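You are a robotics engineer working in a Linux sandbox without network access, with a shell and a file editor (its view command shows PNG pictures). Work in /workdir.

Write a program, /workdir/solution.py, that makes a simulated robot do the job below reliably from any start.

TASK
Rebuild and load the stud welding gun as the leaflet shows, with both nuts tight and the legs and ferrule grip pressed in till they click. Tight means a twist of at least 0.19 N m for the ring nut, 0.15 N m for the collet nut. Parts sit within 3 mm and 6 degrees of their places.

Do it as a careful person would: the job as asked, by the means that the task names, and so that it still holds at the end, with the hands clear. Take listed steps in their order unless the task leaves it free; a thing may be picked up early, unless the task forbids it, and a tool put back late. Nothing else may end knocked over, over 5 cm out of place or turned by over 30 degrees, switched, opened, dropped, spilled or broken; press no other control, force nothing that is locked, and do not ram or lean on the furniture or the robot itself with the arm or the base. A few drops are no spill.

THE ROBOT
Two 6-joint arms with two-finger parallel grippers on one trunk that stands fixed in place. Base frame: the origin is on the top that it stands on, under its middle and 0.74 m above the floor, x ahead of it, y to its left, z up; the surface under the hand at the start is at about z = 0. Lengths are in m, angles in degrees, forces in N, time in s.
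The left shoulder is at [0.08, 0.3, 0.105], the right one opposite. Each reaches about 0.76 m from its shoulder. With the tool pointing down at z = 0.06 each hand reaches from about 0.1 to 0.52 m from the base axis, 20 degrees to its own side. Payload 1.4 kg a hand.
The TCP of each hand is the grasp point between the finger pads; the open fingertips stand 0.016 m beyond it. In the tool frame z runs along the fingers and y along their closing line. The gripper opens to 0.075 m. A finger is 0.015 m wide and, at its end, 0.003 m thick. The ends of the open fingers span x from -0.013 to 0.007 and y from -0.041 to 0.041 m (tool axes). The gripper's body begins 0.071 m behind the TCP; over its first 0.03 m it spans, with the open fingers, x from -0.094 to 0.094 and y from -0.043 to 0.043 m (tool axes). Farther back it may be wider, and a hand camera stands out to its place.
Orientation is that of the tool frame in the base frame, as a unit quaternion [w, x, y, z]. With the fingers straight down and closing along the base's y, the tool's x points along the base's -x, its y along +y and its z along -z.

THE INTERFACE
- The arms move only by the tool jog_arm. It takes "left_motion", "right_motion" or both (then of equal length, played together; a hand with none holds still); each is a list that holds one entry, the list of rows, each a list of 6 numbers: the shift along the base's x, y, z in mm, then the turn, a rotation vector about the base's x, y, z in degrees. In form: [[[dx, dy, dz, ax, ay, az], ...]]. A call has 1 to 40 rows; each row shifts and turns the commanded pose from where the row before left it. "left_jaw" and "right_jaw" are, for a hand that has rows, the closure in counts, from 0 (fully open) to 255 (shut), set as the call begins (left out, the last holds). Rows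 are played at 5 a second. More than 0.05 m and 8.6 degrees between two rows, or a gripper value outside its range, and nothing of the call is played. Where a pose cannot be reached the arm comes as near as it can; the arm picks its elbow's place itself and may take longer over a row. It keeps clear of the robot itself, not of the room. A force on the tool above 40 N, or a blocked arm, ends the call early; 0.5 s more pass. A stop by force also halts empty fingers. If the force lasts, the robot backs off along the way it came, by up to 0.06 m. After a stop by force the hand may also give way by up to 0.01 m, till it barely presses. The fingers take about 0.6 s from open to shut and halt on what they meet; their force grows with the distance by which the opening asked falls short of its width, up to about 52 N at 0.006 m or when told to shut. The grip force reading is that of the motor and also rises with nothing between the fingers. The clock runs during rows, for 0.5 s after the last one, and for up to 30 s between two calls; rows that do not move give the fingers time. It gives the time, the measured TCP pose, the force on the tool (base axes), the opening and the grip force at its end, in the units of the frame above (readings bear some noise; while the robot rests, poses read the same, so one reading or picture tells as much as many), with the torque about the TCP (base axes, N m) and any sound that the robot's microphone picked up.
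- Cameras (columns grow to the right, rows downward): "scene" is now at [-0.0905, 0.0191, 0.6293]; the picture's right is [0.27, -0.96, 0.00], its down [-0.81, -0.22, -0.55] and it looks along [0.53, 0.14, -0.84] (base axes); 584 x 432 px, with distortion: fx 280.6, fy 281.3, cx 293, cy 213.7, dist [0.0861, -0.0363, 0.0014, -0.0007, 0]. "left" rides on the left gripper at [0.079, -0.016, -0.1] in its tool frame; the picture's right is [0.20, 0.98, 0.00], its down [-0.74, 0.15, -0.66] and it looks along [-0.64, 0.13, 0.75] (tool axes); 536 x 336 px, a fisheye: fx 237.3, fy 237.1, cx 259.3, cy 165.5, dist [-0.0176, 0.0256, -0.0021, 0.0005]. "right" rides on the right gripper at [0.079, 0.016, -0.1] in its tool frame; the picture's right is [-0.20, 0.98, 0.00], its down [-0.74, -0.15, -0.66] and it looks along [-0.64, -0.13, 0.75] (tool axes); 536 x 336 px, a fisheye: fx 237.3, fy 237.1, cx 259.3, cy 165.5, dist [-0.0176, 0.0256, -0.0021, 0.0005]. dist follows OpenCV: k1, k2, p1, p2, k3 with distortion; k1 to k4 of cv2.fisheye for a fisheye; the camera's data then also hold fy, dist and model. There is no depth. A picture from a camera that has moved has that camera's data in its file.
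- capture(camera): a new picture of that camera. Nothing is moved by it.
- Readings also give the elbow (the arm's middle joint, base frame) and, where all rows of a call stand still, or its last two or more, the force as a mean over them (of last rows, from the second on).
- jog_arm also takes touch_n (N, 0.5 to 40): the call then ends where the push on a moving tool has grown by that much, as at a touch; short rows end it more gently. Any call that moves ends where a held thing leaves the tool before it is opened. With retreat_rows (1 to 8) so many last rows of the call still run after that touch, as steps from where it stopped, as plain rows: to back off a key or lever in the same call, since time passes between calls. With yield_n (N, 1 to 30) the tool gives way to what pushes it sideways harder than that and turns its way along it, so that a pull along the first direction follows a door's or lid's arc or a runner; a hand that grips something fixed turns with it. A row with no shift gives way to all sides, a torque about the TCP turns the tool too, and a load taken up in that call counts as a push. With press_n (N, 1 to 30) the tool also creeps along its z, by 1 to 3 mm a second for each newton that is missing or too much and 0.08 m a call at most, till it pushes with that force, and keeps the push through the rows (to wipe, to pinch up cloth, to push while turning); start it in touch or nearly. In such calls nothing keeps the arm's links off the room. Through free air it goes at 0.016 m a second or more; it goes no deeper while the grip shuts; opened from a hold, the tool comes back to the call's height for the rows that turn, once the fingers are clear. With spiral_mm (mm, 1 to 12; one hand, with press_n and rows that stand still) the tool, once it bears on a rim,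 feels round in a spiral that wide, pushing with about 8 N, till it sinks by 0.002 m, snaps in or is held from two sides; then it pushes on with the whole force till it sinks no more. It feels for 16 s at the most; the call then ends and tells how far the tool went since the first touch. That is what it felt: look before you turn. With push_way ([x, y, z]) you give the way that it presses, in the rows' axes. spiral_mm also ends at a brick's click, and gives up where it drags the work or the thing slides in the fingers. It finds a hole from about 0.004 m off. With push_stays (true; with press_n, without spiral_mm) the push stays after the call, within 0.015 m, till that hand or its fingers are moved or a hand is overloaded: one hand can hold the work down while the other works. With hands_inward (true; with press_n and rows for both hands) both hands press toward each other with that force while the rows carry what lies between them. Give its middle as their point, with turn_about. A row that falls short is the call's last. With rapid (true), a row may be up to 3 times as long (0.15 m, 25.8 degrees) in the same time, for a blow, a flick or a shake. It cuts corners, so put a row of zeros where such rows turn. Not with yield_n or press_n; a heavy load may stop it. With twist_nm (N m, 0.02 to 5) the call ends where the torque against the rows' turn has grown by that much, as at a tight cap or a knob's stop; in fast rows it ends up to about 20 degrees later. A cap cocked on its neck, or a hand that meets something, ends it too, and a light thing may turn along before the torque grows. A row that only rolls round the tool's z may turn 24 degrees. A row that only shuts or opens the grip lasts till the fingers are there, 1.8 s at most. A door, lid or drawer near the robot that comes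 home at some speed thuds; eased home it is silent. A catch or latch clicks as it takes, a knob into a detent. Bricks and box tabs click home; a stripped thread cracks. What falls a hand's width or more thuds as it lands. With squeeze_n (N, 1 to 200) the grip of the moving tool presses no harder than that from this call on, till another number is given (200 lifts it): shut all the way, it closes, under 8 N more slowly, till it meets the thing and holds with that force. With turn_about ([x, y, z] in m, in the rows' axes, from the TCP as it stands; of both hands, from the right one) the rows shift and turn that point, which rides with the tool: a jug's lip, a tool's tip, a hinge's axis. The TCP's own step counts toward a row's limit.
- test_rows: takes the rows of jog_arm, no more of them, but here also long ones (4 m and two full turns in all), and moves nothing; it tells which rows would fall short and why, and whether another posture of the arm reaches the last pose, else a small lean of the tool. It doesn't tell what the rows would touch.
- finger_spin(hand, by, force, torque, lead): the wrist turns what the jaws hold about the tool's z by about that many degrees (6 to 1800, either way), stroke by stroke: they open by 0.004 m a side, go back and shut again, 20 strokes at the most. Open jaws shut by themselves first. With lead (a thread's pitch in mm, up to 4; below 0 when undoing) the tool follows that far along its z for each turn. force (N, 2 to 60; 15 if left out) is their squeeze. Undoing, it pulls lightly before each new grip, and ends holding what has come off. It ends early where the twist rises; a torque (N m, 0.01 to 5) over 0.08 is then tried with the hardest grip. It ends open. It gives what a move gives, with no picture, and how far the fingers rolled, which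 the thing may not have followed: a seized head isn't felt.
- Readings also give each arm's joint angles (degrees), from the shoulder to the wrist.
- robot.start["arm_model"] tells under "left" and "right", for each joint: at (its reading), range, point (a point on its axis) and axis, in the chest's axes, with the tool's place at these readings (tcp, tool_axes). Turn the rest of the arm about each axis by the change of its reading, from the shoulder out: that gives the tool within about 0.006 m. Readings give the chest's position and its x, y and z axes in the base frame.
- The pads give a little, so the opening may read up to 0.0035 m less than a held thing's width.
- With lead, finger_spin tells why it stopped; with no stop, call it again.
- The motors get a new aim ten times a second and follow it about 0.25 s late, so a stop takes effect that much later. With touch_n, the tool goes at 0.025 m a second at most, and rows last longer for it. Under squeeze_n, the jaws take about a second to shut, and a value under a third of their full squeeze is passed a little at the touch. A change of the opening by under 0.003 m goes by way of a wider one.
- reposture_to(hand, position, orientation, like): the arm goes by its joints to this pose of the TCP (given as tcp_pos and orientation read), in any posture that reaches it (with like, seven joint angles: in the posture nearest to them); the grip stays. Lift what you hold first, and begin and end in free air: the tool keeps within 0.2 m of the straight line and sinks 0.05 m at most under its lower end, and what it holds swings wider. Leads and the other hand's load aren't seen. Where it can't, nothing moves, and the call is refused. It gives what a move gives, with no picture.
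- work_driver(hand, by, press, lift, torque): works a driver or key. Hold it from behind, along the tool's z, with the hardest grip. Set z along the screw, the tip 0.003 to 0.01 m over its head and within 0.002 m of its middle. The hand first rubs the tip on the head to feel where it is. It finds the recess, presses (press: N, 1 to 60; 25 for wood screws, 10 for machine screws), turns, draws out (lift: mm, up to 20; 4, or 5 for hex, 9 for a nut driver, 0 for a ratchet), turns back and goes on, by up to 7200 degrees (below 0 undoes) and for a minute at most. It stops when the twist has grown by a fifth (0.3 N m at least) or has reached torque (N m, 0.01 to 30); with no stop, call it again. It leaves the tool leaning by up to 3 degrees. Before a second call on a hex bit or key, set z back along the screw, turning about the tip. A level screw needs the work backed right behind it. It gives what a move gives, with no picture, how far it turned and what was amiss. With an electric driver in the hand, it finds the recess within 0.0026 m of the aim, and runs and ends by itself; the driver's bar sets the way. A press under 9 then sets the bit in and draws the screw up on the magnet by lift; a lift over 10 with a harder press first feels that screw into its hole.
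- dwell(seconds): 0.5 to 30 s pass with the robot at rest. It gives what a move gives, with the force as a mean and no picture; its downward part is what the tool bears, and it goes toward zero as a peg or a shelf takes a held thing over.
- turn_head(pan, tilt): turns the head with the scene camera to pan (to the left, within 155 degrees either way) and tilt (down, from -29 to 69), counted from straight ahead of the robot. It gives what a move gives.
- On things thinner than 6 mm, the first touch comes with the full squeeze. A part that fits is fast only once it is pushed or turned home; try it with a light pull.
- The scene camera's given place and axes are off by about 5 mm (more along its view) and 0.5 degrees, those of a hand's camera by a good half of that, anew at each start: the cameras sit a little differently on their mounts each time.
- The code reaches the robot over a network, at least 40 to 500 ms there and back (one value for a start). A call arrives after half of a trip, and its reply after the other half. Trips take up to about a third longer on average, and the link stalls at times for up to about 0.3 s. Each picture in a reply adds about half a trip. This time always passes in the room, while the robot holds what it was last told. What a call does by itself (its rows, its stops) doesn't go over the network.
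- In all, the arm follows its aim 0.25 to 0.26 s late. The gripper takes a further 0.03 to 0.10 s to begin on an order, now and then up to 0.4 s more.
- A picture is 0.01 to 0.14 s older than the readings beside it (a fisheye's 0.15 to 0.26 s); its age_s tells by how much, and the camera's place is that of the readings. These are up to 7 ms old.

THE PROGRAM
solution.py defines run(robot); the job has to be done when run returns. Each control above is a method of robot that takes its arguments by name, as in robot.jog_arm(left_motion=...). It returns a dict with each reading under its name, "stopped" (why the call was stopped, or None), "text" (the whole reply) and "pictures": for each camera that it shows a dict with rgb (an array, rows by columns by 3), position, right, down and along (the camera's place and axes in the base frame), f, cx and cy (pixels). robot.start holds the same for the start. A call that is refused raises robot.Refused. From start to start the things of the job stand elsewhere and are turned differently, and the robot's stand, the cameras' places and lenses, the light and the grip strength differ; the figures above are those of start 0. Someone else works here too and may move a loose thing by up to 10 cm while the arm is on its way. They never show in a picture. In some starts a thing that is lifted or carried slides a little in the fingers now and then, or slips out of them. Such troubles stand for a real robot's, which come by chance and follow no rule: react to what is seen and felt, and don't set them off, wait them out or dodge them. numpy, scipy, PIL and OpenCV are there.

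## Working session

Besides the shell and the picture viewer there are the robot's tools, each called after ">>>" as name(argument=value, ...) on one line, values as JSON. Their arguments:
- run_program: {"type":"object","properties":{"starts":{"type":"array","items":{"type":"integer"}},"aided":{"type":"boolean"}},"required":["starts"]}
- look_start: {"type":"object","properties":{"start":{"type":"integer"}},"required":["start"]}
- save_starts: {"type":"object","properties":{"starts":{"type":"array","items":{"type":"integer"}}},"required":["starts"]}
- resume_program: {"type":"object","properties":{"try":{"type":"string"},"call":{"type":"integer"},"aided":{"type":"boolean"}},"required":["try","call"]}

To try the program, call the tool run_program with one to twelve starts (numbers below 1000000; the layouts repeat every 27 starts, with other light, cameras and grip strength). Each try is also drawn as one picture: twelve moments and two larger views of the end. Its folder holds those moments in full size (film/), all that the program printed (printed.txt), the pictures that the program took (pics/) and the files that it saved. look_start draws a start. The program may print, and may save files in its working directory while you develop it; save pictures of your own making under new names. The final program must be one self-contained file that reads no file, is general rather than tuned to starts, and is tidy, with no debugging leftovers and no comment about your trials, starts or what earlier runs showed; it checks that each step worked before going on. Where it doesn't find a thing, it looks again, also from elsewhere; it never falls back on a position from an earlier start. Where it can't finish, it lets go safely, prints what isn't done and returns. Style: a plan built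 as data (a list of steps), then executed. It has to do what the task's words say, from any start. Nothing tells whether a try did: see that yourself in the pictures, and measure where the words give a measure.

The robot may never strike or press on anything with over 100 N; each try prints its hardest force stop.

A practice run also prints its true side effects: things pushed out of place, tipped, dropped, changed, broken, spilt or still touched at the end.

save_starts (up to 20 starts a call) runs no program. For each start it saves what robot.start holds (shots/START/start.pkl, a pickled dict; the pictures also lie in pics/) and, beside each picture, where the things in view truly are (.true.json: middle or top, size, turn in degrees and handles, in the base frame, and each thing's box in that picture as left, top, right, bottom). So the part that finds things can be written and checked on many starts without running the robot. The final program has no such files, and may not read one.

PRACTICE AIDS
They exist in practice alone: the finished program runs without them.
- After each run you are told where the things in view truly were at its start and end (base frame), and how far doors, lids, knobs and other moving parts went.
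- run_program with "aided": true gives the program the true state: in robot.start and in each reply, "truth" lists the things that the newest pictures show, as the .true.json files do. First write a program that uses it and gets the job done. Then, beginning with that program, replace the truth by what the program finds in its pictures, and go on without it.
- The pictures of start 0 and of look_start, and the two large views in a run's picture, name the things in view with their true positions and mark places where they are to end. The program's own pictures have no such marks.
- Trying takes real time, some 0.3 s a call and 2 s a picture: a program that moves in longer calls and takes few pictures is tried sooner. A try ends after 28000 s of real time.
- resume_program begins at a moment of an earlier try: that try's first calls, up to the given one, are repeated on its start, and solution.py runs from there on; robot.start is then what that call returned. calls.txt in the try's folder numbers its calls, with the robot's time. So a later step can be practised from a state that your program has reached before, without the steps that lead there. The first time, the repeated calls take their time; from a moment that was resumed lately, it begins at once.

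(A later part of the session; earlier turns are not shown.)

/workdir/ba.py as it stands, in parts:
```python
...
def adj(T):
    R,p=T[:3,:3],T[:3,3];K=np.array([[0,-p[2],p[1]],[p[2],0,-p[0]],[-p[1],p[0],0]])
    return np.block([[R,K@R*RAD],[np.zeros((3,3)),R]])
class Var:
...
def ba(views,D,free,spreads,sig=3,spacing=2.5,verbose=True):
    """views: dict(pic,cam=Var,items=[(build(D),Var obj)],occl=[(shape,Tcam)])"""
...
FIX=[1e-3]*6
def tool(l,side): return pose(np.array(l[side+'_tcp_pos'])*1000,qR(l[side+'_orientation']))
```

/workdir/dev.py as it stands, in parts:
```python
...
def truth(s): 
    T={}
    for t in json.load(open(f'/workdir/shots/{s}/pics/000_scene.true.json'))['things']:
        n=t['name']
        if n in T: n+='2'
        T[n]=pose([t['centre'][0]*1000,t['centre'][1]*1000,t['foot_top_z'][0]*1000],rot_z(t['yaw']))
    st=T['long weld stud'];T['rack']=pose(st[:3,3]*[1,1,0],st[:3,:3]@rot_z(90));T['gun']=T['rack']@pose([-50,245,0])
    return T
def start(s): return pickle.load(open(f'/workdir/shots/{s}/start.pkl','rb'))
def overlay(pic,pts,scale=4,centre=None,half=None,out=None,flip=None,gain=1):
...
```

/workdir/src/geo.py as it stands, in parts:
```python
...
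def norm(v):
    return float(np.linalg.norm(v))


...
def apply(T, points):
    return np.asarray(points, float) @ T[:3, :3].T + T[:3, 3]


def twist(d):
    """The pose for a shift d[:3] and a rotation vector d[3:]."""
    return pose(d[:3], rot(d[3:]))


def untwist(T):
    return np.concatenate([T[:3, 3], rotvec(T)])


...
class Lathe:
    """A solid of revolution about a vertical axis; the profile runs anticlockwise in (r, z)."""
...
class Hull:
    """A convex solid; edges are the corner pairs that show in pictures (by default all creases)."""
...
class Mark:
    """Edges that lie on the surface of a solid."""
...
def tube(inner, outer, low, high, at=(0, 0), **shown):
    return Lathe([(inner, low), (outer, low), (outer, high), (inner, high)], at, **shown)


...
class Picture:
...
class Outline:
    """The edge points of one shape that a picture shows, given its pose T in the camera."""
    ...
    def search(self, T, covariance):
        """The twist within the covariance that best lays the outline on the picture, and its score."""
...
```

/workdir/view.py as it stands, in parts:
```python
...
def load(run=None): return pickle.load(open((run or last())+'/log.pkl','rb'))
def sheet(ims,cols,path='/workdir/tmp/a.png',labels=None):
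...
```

View /workdir/tmp/a.png

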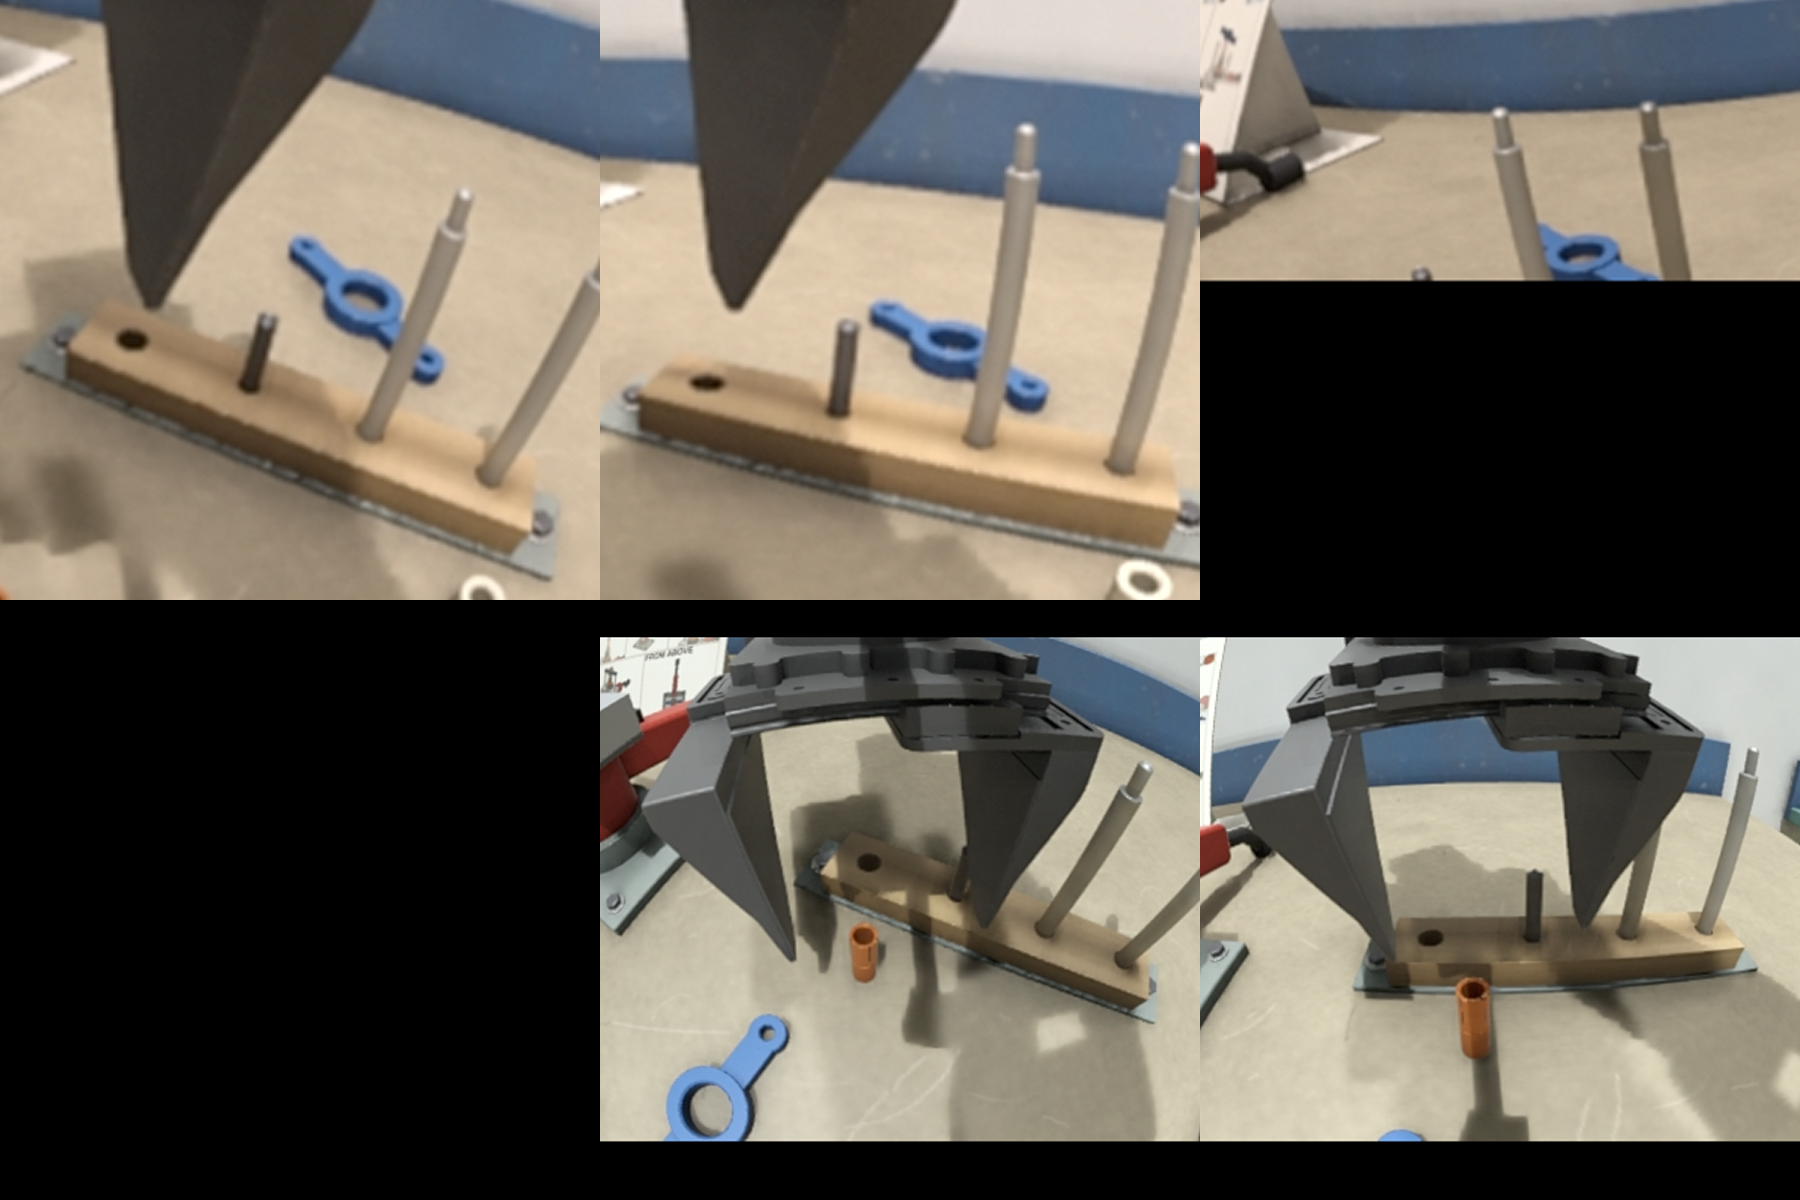

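```bash
cd /workdir; cat > models.py <<'EOF'
from ba import *
import copy
def finger(s,w,carrier):
    def at(*pts): return [(x,s*(y+w/2),z) for x,y,z in pts]
    solids=[Hull(at((7.5,0,15.6),(7.5,1.5,15.6),(-4.5,0,15.6),(-4.5,1.5,15.6),(7.5,0,-12.6),(7.5,6.5,-12.6),(-16.5,0,1.9),(-16.5,6.5,1.9)),[(1,5),(2,6),(0,2)]),
      Hull(at((7.5,0,-12.6),(7.5,6.5,-12.6),(-16.5,0,1.9),(-16.5,6.5,1.9),(11.7,0,-51.6),(11.7,20.9,-57.9),(-42.8,0,-38.1),(-42.8,12.5,-38.1)),[(1,5),(2,6)]),
      Hull(at((11.7,3,-57.9),(11.7,20.9,-57.9),(11.7,4,-64),(11.7,20.9,-64),(-42.8,0,-38.1),(-42.8,12.5,-38.1),(-60,0,-64.6),(-60,20.9,-64.6),(-20,3,-64.6),(-20,20.9,-64.6)),[(1,3)] if carrier else [(1,3),(2,3),(3,9)])]
    if carrier: solids.append(Hull(at(*[(x,y,z) for x in(-25,11.7) for y in(-32,20.9) for z in(-68.6,-65.3)]),[(5,7),(6,7),(2,6)]))
    return solids
def hand(side,w):
    s=1 if side=='left' else -1
    return finger(s,w,True)+finger(-s,w,False)+[box((-94,8),(-43,43),(-130,-69),[])]
D=dict(bx=27,by=60,bz=113,bz0=88,hy=46,hr=4.8,br=17.5,bh=124,sq=11.5,px=56,py=73,ph=6,sx=43,sy=61,sr=4.5,sh=11,cr=38,ch=22,rr=29,hw=14,hx=135,hz0=25,hz1=56,hz2=45,hz3=74,bd=86,
 rw=15,rl=95,rh=22,rpw=16,rpl=112,rph=3,rhr=6,
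 spr=9,spi=6.3,sph=21.5,pq=10,pqh=8,pr=8.7,pi=6.6,pt=9,pth=40,ptop=58,
 blr=14.8,bli=9.6,blt=12,blh=21,blk=17.5,bl0=2.5,cor=6,coi=4.3,coh=38,cnr=13.2,cni=6.8,cnh=16,rnr=24,rni=10,rnh=16,
 fr=8.2,fi=4.6,fh=16,gr=15,gi=8.8,gh=20,gk=11,gs=11.5,gd=12,gb=5,
 fpr=20,fpi=12.3,fph=11,fa=7,fah=8,fer=9,fei=3.5,fy=46,feh=8,lr=5,lp=3,lh=106,ll=118,str=4,stl=50)
def gun(g):
    q=g['sq'];c=[(q,q),(-q,q),(-q,-q),(q,-q)];bz=g['bz'];bh=g['bh']
    return [box((-g['bx'],g['bx']),(-g['by'],g['by']),(g['bz0'],bz)),tube(0,g['br'],bz,bh),
      Mark(*[('ring',(0,s*g['hy'],bz),g['hr']) for s in(1,-1)],*[('line',(*c[i],bh),(*c[i-1],bh)) for i in range(4)]),
      box((-g['px'],g['px']),(-g['py'],g['py']),(0,g['ph'])),tube(0,g['cr'],g['ph'],g['ch']),tube(0,g['rr'],g['ch'],g['bz0'],rims=[1]),
      *[tube(0,g['sr'],g['ph'],g['sh'],(a*g['sx'],b*g['sy']),rims=[2],sides=[]) for a in(1,-1) for b in (1,-1)],
      Hull([(x,y,z) for y in(-g['hw'],g['hw']) for x,z in((20,g['hz2']),(20,g['hz3']),(g['hx'],g['hz0']),(g['hx'],g['hz1']))],[(0,2),(1,3),(2,3),(4,6),(5,7),(6,7),(3,7),(2,6)])]
def rack(g): return [box((-g['rw'],g['rw']),(-25-g['rl'],-25+g['rl']),(g['rph'],g['rh'])),box((-g['rpw'],g['rpw']),(-25-g['rpl'],-25+g['rpl']),(0,g['rph']),[(1,3),(5,7),(1,5),(3,7)]),Mark(('ring',(0,50,g['rh']),g['rhr']))]
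S={'gun':gun,'rack':rack,
'plunge spring':lambda g:[tube(g['spi'],g['spr'],0.5,g['sph'],rims=[1,2,3])],
'gun piston':lambda g:[box((-g['pq'],g['pq']),(-g['pq'],g['pq']),(0,g['pqh'])),Lathe([(0,g['pqh']),(g['pr'],g['pqh']),(g['pr'],g['pth']),(g['pt'],g['pth']),(g['pt'],g['ptop']),(g['pi'],g['ptop']),(g['pi'],30),(0,30)],rims=[1,3,4,5])],
'dust bellows':lambda g:[Lathe([(g['bli'],0),(g['blt'],0),(g['blr'],g['bl0']),(g['blr'],g['blk']),(g['blt'],g['blh']),(g['bli'],g['blh'])],rims=[0,2,3,5])],
'stud collet':lambda g:[tube(g['coi'],g['cor'],0,g['coh'])],
'collet nut':lambda g:[tube(g['cni'],g['cnr'],0,g['cnh'],rims=[1,2,3])],
'ring nut':lambda g:[tube(g['rni'],g['rnr'],0,g['rnh'],rims=[1,2,3])],
'ceramic ferrule':lambda g:[tube(g['fi'],g['fr'],0,g['fh'])],
'ferrule grip':lambda g:[Lathe([(g['gb'],0),(g['gs'],0),(g['gs'],g['gk']),(g['gr'],g['gk']),(g['gr'],g['gh']),(g['gi'],g['gh']),(g['gi'],g['gd']),(g['gb'],g['gd'])],rims=[0,1,3,4,5,7])],
'foot plate':lambda g:[tube(g['fpi'],g['fpr'],0,g['fph']),*[tube(g['fei'],g['fer'],0,g['feh'],(s*g['fy'],0)) for s in(1,-1)],*[box(sorted((s*17,s*41)),(-g['fa'],g['fa']),(0,g['fah']),[(0,4),(1,5),(2,6),(3,7)]) for s in (1,-1)]],
'gun leg':lambda g:[Lathe([(0,0),(g['lr'],0),(g['lr'],g['lh']),(g['lp'],g['lh']),(g['lp'],g['ll']),(0,g['ll'])],rims=[1,2,4])],
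'long weld stud':lambda g:[tube(0,g['str'],0,g['stl'])]}
S['gun leg2']=S['gun leg']
def joined(pic,items,C,occl,far=420):
    bodies=[(sh,C@T) for sh,T in items];P=[];Tn=[];o=None
    for i,(sh,T) in enumerate(items):
        if norm((C@T)[:3,3])>far: continue
        o=Outline(pic,sh,C@T,bodies[:i]+bodies[i+1:]+occl,3);P.append(apply(T,o.points));Tn.append(o.tangents@T[:3,:3].T)
    if o is None: return []
    o.points,o.tangents=np.concatenate(P),np.concatenate(Tn);return o
def fit_mount(pic,l,side):
    M=inv(tool(l,side))@pic.given;T=inv(M);sh=hand(side,l[side+'_width']*1000)
    cov=adj(M)@np.diag([4,4,12,.1,.1,.1])@adj(M).T
    d,q=Outline(pic,sh,T).search(T,cov);c=Var(M,[2,2,3.5,.3,.3,.3]);c.T=inv(T@twist(d))
    ba([dict(pic=pic,cam=c,items=[(lambda g:sh,Var(np.eye(4),FIX))])],{},[],[1.5,1,1,.8,.8],verbose=False);return c.T
EOF
cat > tmp/ba1.py <<'EOF'
from models import *
views=[];objs={}
def add(s,pic,l,side,M):
    if s not in objs:
        T=truth(s);objs[s]={n:Var(T[n],[.3,.3,1e-3,1e-3,1e-3,.3]) for n in S if n in T}
        objs[s]['gun']=Var(T['gun'],[2,2,1e-3,1e-3,1e-3,.3])
    items=[(S[n],v) for n,v in objs[s].items()]
    if side=='scene': C0=pic.given;occl=[];sig=np.array([4,4,6,.4,.4,.4]);cov=adj(C0)@np.diag(sig**2)@adj(C0).T
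    else:
        tl=tool(l,side);C0=tl@M;occl=[(hand(side,l[side+'_width']*1000),inv(M))];sig=[10,10,10,4,4,4];cov=adj(tl)@np.diag([6,6,6,2.5,2.5,2.5])**2@adj(tl).T
    o=joined(pic,[(f(D),v.T) for f,v in items],inv(C0),occl,2000 if side=='scene' else 420)
    if len(o)<120: return
    d,q=o.search(inv(C0),cov);c=Var(C0,sig);c.T=inv(inv(C0)@twist(d))
    items=[it for it in items if side=='scene' or norm(it[1].T[:3,3]-C0[:3,3])<420]
    views.append(dict(pic=pic,cam=c,items=items,occl=occl,s=s,side=side,l=l,M=M,q0=q))
for s,run in ((6,'005_start6'),(14,'006_start14')):
    d=start(s);M={side:fit_mount(Picture(d['pictures'][side]),d,side) for side in('left','right')}
    for p in [x for x in load('runs/'+run) if x[0]=='pic' and x[2] not in('jaw','scene')]: add(s,Picture(p[3]),p[4],p[1],M[p[1]])
print(len(views),np.round([v['q0'] for v in views],2))
ba(views,D,[],[3,2.5]);
good=[v for v in views if v['q0']>0.13]
ba(good,D,list(D),[3,2.5,2,2,1.5,1.5,1,1,.8])
print(np.round([np.mean([q for q in v['q'] if q]) for v in views],2))
for s in objs: print(untwist(inv(objs[s]['gun'].T0)@objs[s]['gun'].T))
for v in views: v['items']=[(next(n for n in S if S[n] is f),o) for f,o in v['items']]
pickle.dump((views,D,objs),open('tmp/ba1.pkl','wb'))
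sheet([overlay(views[i]['pic'],views[i]['out'],centre=(268,130),half=(250,130),scale=1.8,gain=1.2) for i in (1,6,18,23,26,29,60,75)],2)
EOF
time ./py tmp/ba1.py
```

```text
77 [0.43 0.4  0.43 0.42 0.4  0.47 0.38 0.4  0.43 0.44 0.43 0.39 0.42 0.39 0.5  0.4  0.44 0.4  0.44 0.47 0.4  0.45 0.43 0.49 0.47 0.5  0.42 0.48 0.52 0.54 0.47 0.51 0.47
 0.62 0.47 0.48 0.48 0.49 0.47 0.49 0.5  0.51 0.49 0.4  0.47 0.43 0.45 0.45 0.44 0.48 0.48 0.43 0.71 0.57 0.58 0.59 0.64 0.53 0.61 0.52 0.54 0.5  0.46 0.46 0.48 0.54
 0.54 0.46 0.4  0.38 0.43 0.41 0.42 0.39 0.44 0.45 0.43]
q 0.661 
q 0.761 bx=28.93(0.04), by=60.00(0.06), bz=113.69(0.07), bz0=88.95(0.07), hy=46.06(0.09), hr=5.20(0.05), br=18.52(0.04), bh=124.86(0.08), sq=11.09(0.05), px=54.77(0.05), py=74.94(0.06), ph=7.88(0.06), sx=41.02(0.10), sy=60.92(0.10), sr=5.71(0.07), sh=11.46(0.10), cr=39.33(0.05), ch=28.11(0.07), rr=30.75(0.05), hw=14.95(0.05), hx=137.04(0.25), hz0=26.57(0.19), hz1=57.22(0.17), hz2=46.50(0.15), hz3=75.82(0.21), bd=86.00(3.00), rw=18.08(0.05), rl=94.90(0.09), rh=18.59(0.10), rpw=18.06(0.07), rpl=114.22(0.13), rph=3.26(0.11), rhr=6.00(0.11), spr=8.57(0.05), spi=7.18(0.09), sph=20.30(0.13), pq=9.61(0.06), pqh=12.40(0.19), pr=8.83(0.06), pi=6.55(0.08), pt=8.87(0.06), pth=40.45(0.28), ptop=57.20(0.16), blr=15.33(0.04), bli=9.61(0.06), blt=12.29(2.27), blh=19.09(0.14), blk=17.21(0.13), bl0=1.46(0.18), cor=5.72(0.04), coi=4.01(0.10), coh=36.24(0.11), cnr=13.23(0.07), cni=6.32(0.11), cnh=15.11(0.17), rnr=23.54(0.04), rni=9.64(0.08), rnh=14.89(0.10), fr=8.45(0.04), fi=4.41(0.08), fh=14.76(0.10), gr=15.23(0.06), gi=8.99(0.08), gh=18.70(0.14), gk=10.46(0.19), gs=11.76(0.12), gd=10.23(0.28), gb=5.60(0.14), fpr=19.89(0.03), fpi=12.17(0.04), fph=9.33(0.07), fa=7.48(0.03), fah=7.33(0.08), fer=8.92(0.03), fei=3.47(0.05), fy=45.98(0.06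), feh=7.47(0.07), lr=4.86(0.02), lp=2.94(0.07), lh=103.08(0.14), ll=115.41(0.15), str=3.61(0.06), stl=47.58(0.20)
[0.73 0.74 0.73 0.73 0.64 0.68 0.75 0.72 0.76 0.73 0.67 0.72 0.69 0.73 0.73 0.75 0.74 0.65 0.64 0.69 0.68 0.73 0.74 0.77 0.75 0.78 0.69 0.79 0.8  0.8  0.81 0.82 0.78
 0.82 0.74 0.74 0.77 0.76 0.78 0.74 0.75 0.8  0.79 0.73 0.76 0.71 0.76 0.68 0.75 0.73 0.73 0.81 0.73 0.85 0.86 0.82 0.82 0.82 0.7  0.83 0.85 0.8  0.8  0.76 0.8  0.8
 0.82 0.8  0.75 0.69 0.8  0.75 0.77 0.73 0.74 0.69 0.76]
[ 0.193   0.1553  0.      0.     -0.      0.0418]
[ 0.3059 -0.0922 -0.      0.     -0.     -0.0406]
real	1m1.086s
user	1m12.157s
sys	0m3.474s
```

View /workdir/tmp/a.png

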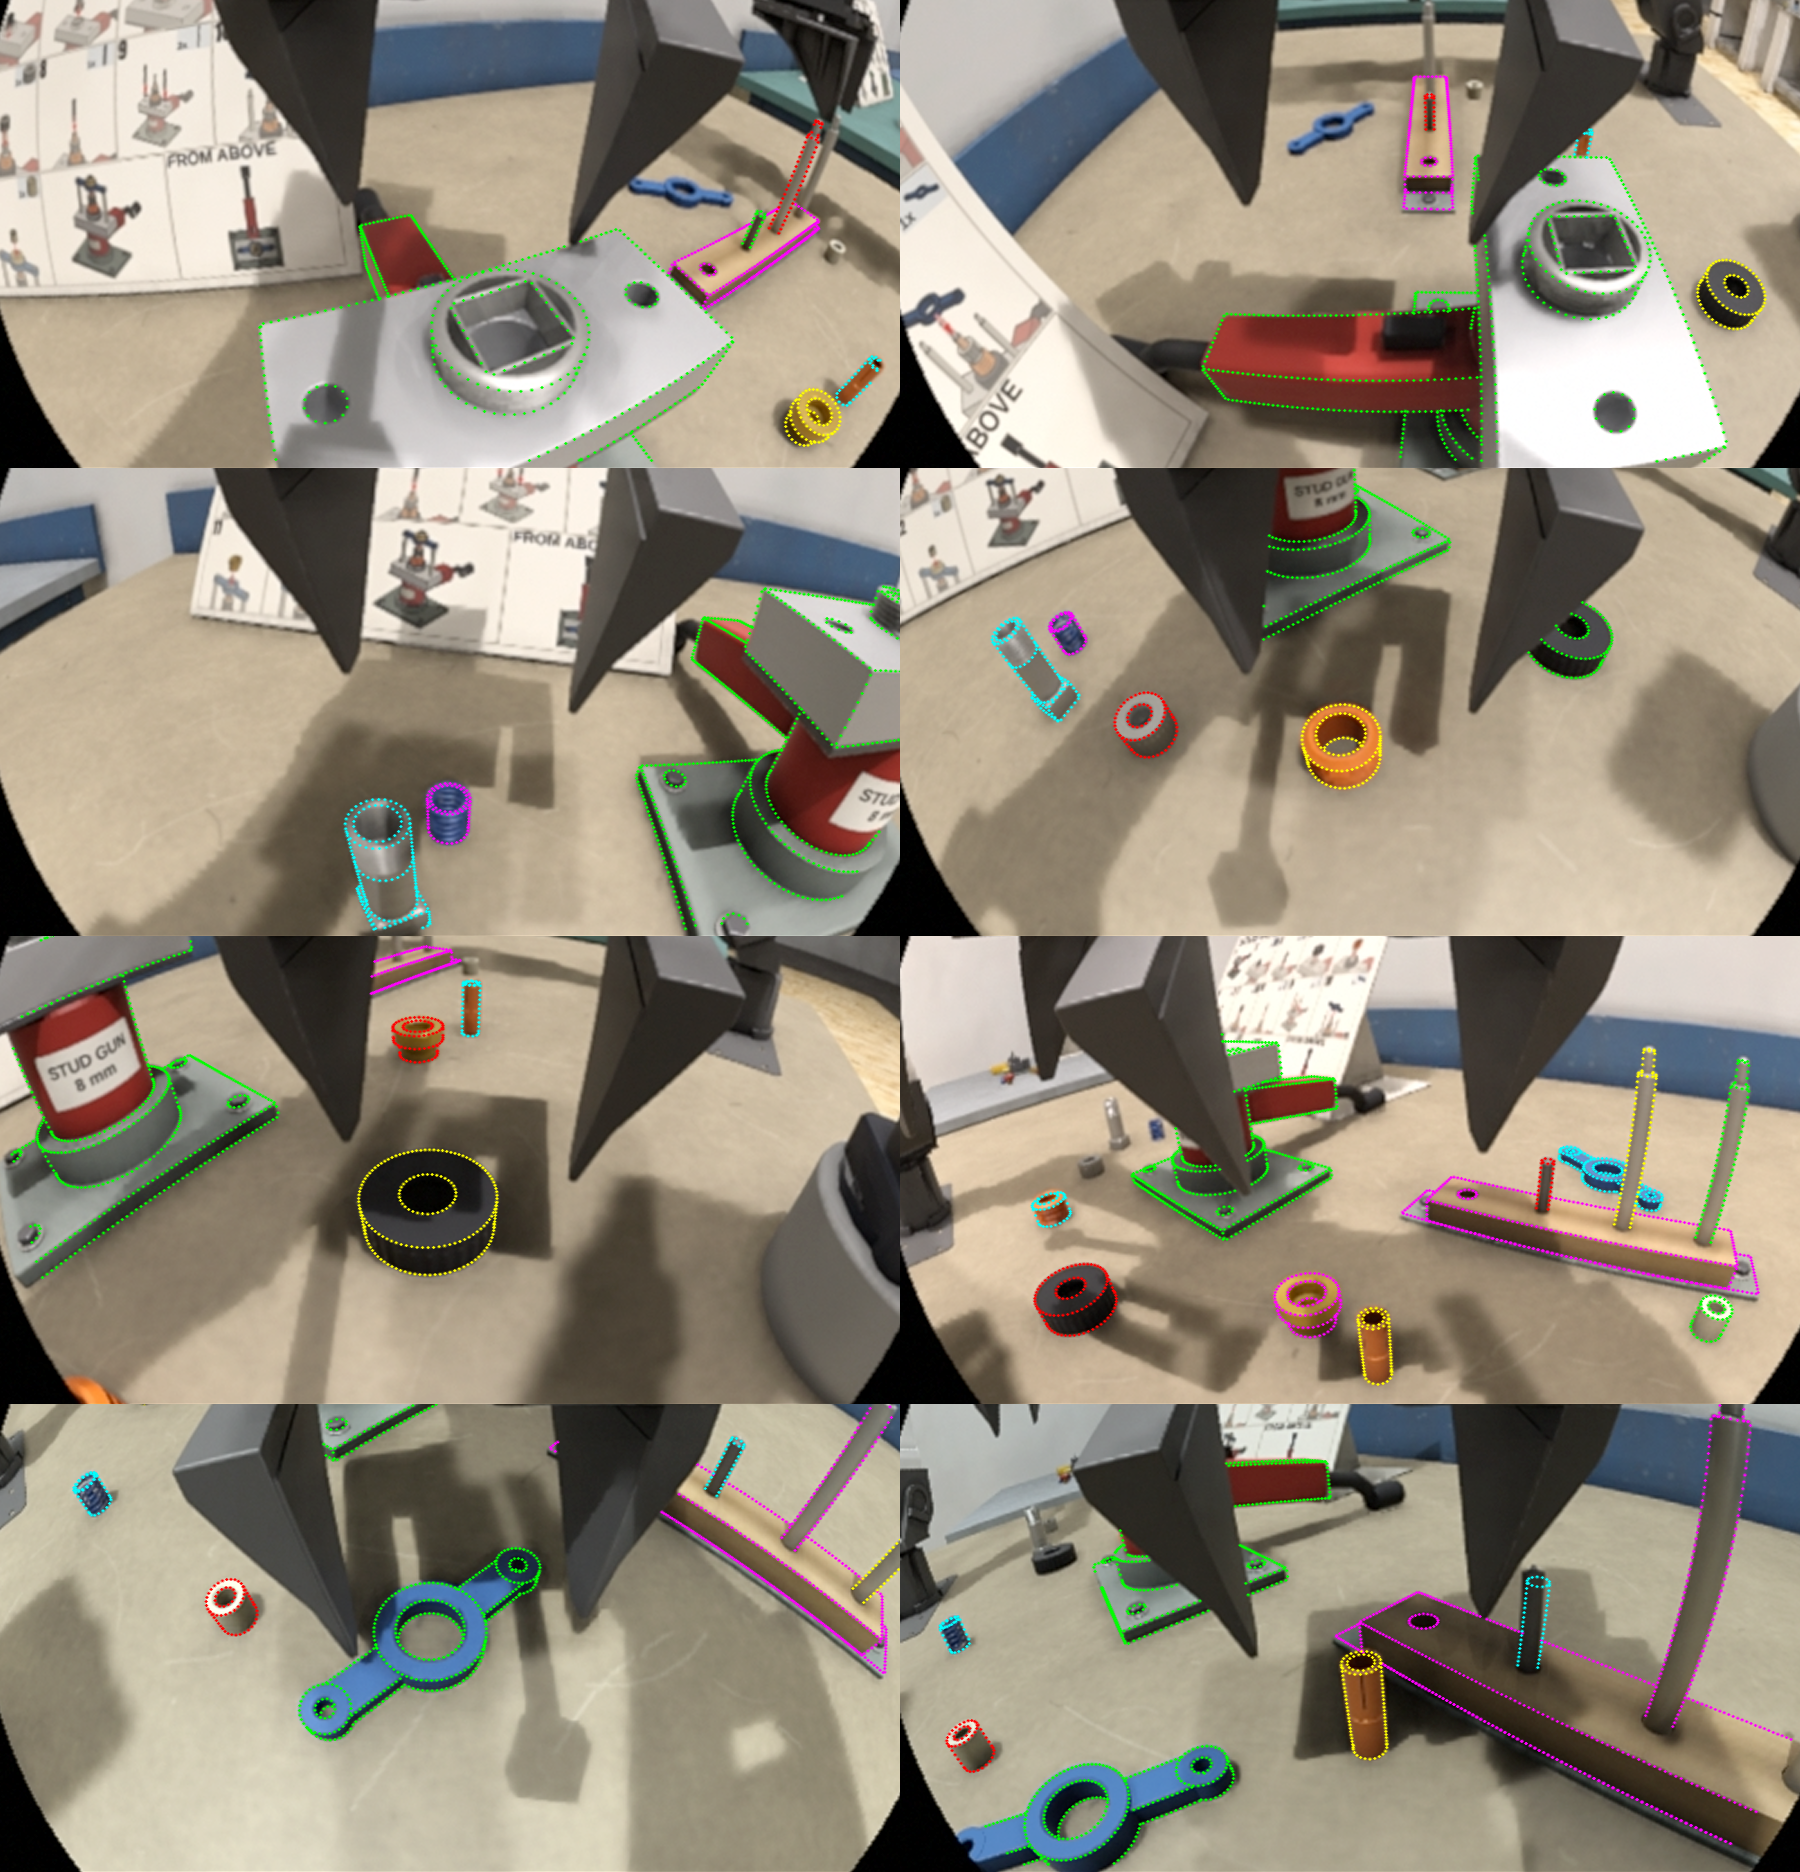

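```bash
cd /workdir && ls -la . src tmp runs | head -120 && cat kin.py && cat lib1.py
```

```text
.:
total 80
drwxr-xr-x  9 agent agent 4096 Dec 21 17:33 .
drwxr-xr-x 22 root  root  4096 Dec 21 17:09 ..
drwxr-xr-x  2 agent agent 4096 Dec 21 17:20 __pycache__
-rw-r--r--  1 agent agent 2815 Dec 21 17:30 ba.py
-rw-r--r--  1 agent agent 1646 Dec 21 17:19 cam.py
-rw-r--r--  1 agent agent 2659 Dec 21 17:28 dev.py
-rw-r--r--  1 agent agent 2451 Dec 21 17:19 kin.py
-rw-r--r--  1 agent agent 1534 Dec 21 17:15 lib0.py
-rw-r--r--  1 agent agent 2792 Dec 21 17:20 lib1.py
-rw-r--r--  1 agent agent 4607 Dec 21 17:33 models.py
drwxr-xr-x  2 agent agent 4096 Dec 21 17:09 pics
-rwxr-xr-x  1 agent agent   88 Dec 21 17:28 py
drwxr-xr-x  6 agent agent 4096 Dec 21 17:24 runs
drwxr-xr-x 42 agent agent 4096 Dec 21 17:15 shots
-rw-r--r--  1 agent agent 1244 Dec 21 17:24 solution.py
drwxr-xr-x  2 agent agent 4096 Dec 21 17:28 src
drwxr-xr-x  3 agent agent 4096 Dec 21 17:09 start0
drwxr-xr-x  2 agent agent 4096 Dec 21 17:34 tmp
-rw-r--r--  1 agent agent  766 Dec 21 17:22 view.py

runs:
total 24
drwxr-xr-x 6 agent agent 4096 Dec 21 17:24 .
drwxr-xr-x 9 agent agent 4096 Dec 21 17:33 ..
drwxr-xr-x 3 agent agent 4096 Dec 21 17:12 002_start1
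drwxr-xr-x 4 agent agent 4096 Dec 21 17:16 004_start16
drwxr-xr-x 4 agent agent 4096 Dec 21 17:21 005_start6
drwxr-xr-x 4 agent agent 4096 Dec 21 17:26 006_start14

src:
total 24
drwxr-xr-x 2 agent agent  4096 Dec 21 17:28 .
drwxr-xr-x 9 agent agent  4096 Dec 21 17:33 ..
-rw-r--r-- 1 agent agent 15640 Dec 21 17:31 geo.py

tmp:
total 767900
drwxr-xr-x 2 agent agent      4096 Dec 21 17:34 .
drwxr-xr-x 9 agent agent      4096 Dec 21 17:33 ..
-rw-r--r-- 1 agent agent       558 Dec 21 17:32 F.pkl
-rw-r--r-- 1 agent agent   4076698 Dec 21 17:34 a.png
-rw-r--r-- 1 agent agent   2023664 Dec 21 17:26 b.png
-rw-r--r-- 1 agent agent 764655520 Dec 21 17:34 ba1.pkl
-rw-r--r-- 1 agent agent      1782 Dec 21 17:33 ba1.py
-rw-r--r-- 1 agent agent   1506151 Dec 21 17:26 c.png
-rw-r--r-- 1 agent agent      2822 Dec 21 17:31 fing.py
-rw-r--r-- 1 agent agent      1124 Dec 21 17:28 gun0.py
-rw-r--r-- 1 agent agent       721 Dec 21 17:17 kin0.py
-rw-r--r-- 1 agent agent   3499976 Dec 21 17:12 m0.png
-rw-r--r-- 1 agent agent   3456532 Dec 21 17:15 m1.png
-rw-r--r-- 1 agent agent   3483434 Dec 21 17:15 m2.png
-rw-r--r-- 1 agent agent   3575124 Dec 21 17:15 m3.png
-rw-r--r-- 1 agent agent       513 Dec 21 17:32 t.py
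import numpy as np
from scipy.spatial.transform import Rotation as Rot
np.set_printoptions(precision=4,suppress=True,linewidth=170)
def qR(q): return Rot.from_quat([q[1],q[2],q[3],q[0]]).as_matrix()
def rv(v): return Rot.from_rotvec(np.radians(v)).as_matrix()
def rlog(R): return np.degrees(Rot.from_matrix(R).as_rotvec())
def Rx(a): c,s=np.cos(np.radians(a)),np.sin(np.radians(a)); return np.array([[1,0,0],[0,c,-s],[0,s,c]])
def Ry(a): c,s=np.cos(np.radians(a)),np.sin(np.radians(a)); return np.array([[c,0,s],[0,1,0],[-s,0,c]])
def Rz(a): c,s=np.cos(np.radians(a)),np.sin(np.radians(a)); return np.array([[c,-s,0],[s,c,0],[0,0,1]])
DOWN=np.diag([-1.,1,-1])
def down(yaw=0,pitch=0): return Rz(yaw)@Ry(-pitch)@DOWN
BASE={'left':np.array([0.06,0.3,0.105]),'right':np.array([0.06,-0.3,0.105])}
LO={'left':np.array([-173,-88,-88,-178,-88,-118.]),'right':np.array([-148,-88,-88,-178,-88,-118.])}
HI={'left':np.array([148,118,85,-2,88,118.]),'right':np.array([173,118,85,-2,88,118.])}
L1=0.264;FX,FZ=0.245,0.06;L2=np.hypot(FX,FZ);AF=np.degrees(np.arctan2(FX,FZ));LW=0.074
TOOL=np.array([-0.044,0,-0.1663])
def from_read(side,j):
    s=1 if side=='right' else -1
    return np.array([s*j[0],j[1],j[3]-90,j[4]-90,-s*(j[5]-90),-s*j[6]])
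def fk(side,a,full=False):
    R=Rz(a[0]);p=BASE[side]+R@[0.02,0,0];P=[BASE[side],p];A=[np.array([0,0,1.]),R[:,1],R[:,1],R[:,1]]
    R=R@Ry(a[1]);p=p+R@[0,0,L1];P.append(p)
    R=R@Ry(a[2]);p=p+R@[FX,0,FZ];P.append(p)
    R=R@Ry(a[3]);p=p+R@[0,0,-LW];P+= [p,p];A.append(R[:,0])
    R=R@Rx(a[4]);A.append(R[:,2])
    R=R@Rz(a[5]);p=p+R@TOOL
    if full: return p,R@DOWN,np.array(P),np.array(A)
    return p,R@DOWN
def ik(side,p,R):
    M=R@DOWN;w=p-M@TOOL-BASE[side]
    a1=np.degrees(np.arctan2(w[1],w[0]));N=Rz(-a1)@M
    a5=np.degrees(np.arcsin(np.clip(-N[1,2],-1,1)));s=np.degrees(np.arctan2(N[0,2],N[2,2]));a6=np.degrees(np.arctan2(N[1,0],N[1,1]))
    r=np.hypot(w[0],w[1])-0.02+LW*np.sin(np.radians(s));z=w[2]+LW*np.cos(np.radians(s));d=np.hypot(r,z)
    c=(L1*L1+d*d-L2*L2)/(2*L1*d)
    if abs(c)>1: return None
    a2=np.degrees(np.arctan2(r,z)-np.arccos(c))
    f=np.degrees(np.arctan2(r-L1*np.sin(np.radians(a2)),z-L1*np.cos(np.radians(a2))))-AF
    return np.array([a1,a2,f-a2,s-f,a5,a6])
def margin(side,p,R):
    a=ik(side,np.array(p,float),R)
    return -99 if a is None else min((a-LO[side]).min(),(HI[side]-a).min())
def radial(side,p): return np.degrees(np.arctan2(p[1]-BASE[side][1],p[0]-BASE[side][0]))
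import sys,pickle,json
from kin import *
LOG=[]
class Arm:
    def __init__(s,robot,side):
        s.r=robot;s.side=side;s.last=robot.start
        s.cp=s.p.copy();s.cR=s.R.copy()
    @property
    def p(s): return np.array(s.last[s.side+'_tcp_pos'])
    @property
    def R(s): return qR(s.last[s.side+'_orientation'])
    @property
    def F(s): return np.array(s.last[s.side+'_force'])
    def play(s,poses,jaw=None,pad=0,quiet=False,**kw):
        rows=[];p0,R0=s.cp,s.cR
        for p,R in poses:
            if margin(s.side,p,R)<0: print('LIMIT',p,ik(s.side,p,R))
            rows.append([*map(float,(p-p0)*1000),*map(float,rlog(R@R0.T))]);p0,R0=p,R
        rows+=[[0.]*6]*pad
        if jaw is not None: kw[s.side+'_jaw']=int(jaw)
        s.cp,s.cR=p0,R0
        while rows:
            s.last=s.r.jog_arm(**{s.side+'_motion':[rows[:40]]},**kw); rows=rows[40:]
            if s.last['stopped']:
                if 'measured one' in s.last['stopped']: s.cp,s.cR=s.p,s.R
                break
        s.show(quiet)
        return s.last
    def show(s,quiet=False):
        extra={k:v for k,v in s.last.items() if not any(x in k for x in ('tcp_pos','orientation','_force','torque','_width','joint angles','elbow','chest','head pan','time_s','text','pictures','truth','stopped','joints allow'))}
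        if not quiet or extra or s.last['stopped']:
          print(s.side[0],'t',s.last['time_s'],'cmd',s.cp.round(4),'err',((s.p-s.cp)*1000).round(1),rlog(s.R@s.cR.T).round(1),'dq',(ik(s.side,s.p,s.R)-ik(s.side,s.cp,s.cR)).round(2),'F',s.last[s.side+'_force'],'T',s.last[s.side+'_ft_torque'],'w',s.last[s.side+'_width'],s.last[s.side+'_grip_force'],s.last['stopped'] or '',extra or '')
        LOG.append(('move',s.side,s.cp,s.cR,{k:v for k,v in s.last.items() if k not in('pictures',)}))
    def line(s,p,R=None,step=30,ast=7,**kw):
        R=s.cR if R is None else R;p=np.array(p,float)
        w=rlog(R@s.cR.T);n=int(max(1,np.ceil(np.linalg.norm(p-s.cp)*1000/step),np.ceil(np.linalg.norm(w)/ast)))
        return s.play([(s.cp+(p-s.cp)*t,rv(w*t)@s.cR) for t in np.arange(1,n+1)/n],**kw)
    def joint(s,p,R=None,a=None,**kw):
        a0=ik(s.side,s.cp,s.cR);a1=ik(s.side,np.array(p,float),R) if a is None else np.array(a,float)
        for n in range(1,200):
            P=[fk(s.side,a0+(a1-a0)*t) for t in np.arange(0,n+1)/n]
            if all(np.linalg.norm(x[0]-y[0])<0.04 and np.linalg.norm(rlog(x[1]@y[1].T))<8 for x,y in zip(P,P[1:])): break
        return s.play(P[1:],**kw)
    def snap(s,cam=None,tag=''):
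        r=s.r.capture(camera=cam or s.side);pic=r['pictures'][cam or s.side]
        LOG.append(('pic',cam or s.side,tag,pic,{k:v for k,v in s.last.items() if k not in('pictures',)},r.get('truth'),s.cp,s.cR));return pic
def save(): pickle.dump(LOG,open('log.pkl','wb'))
```

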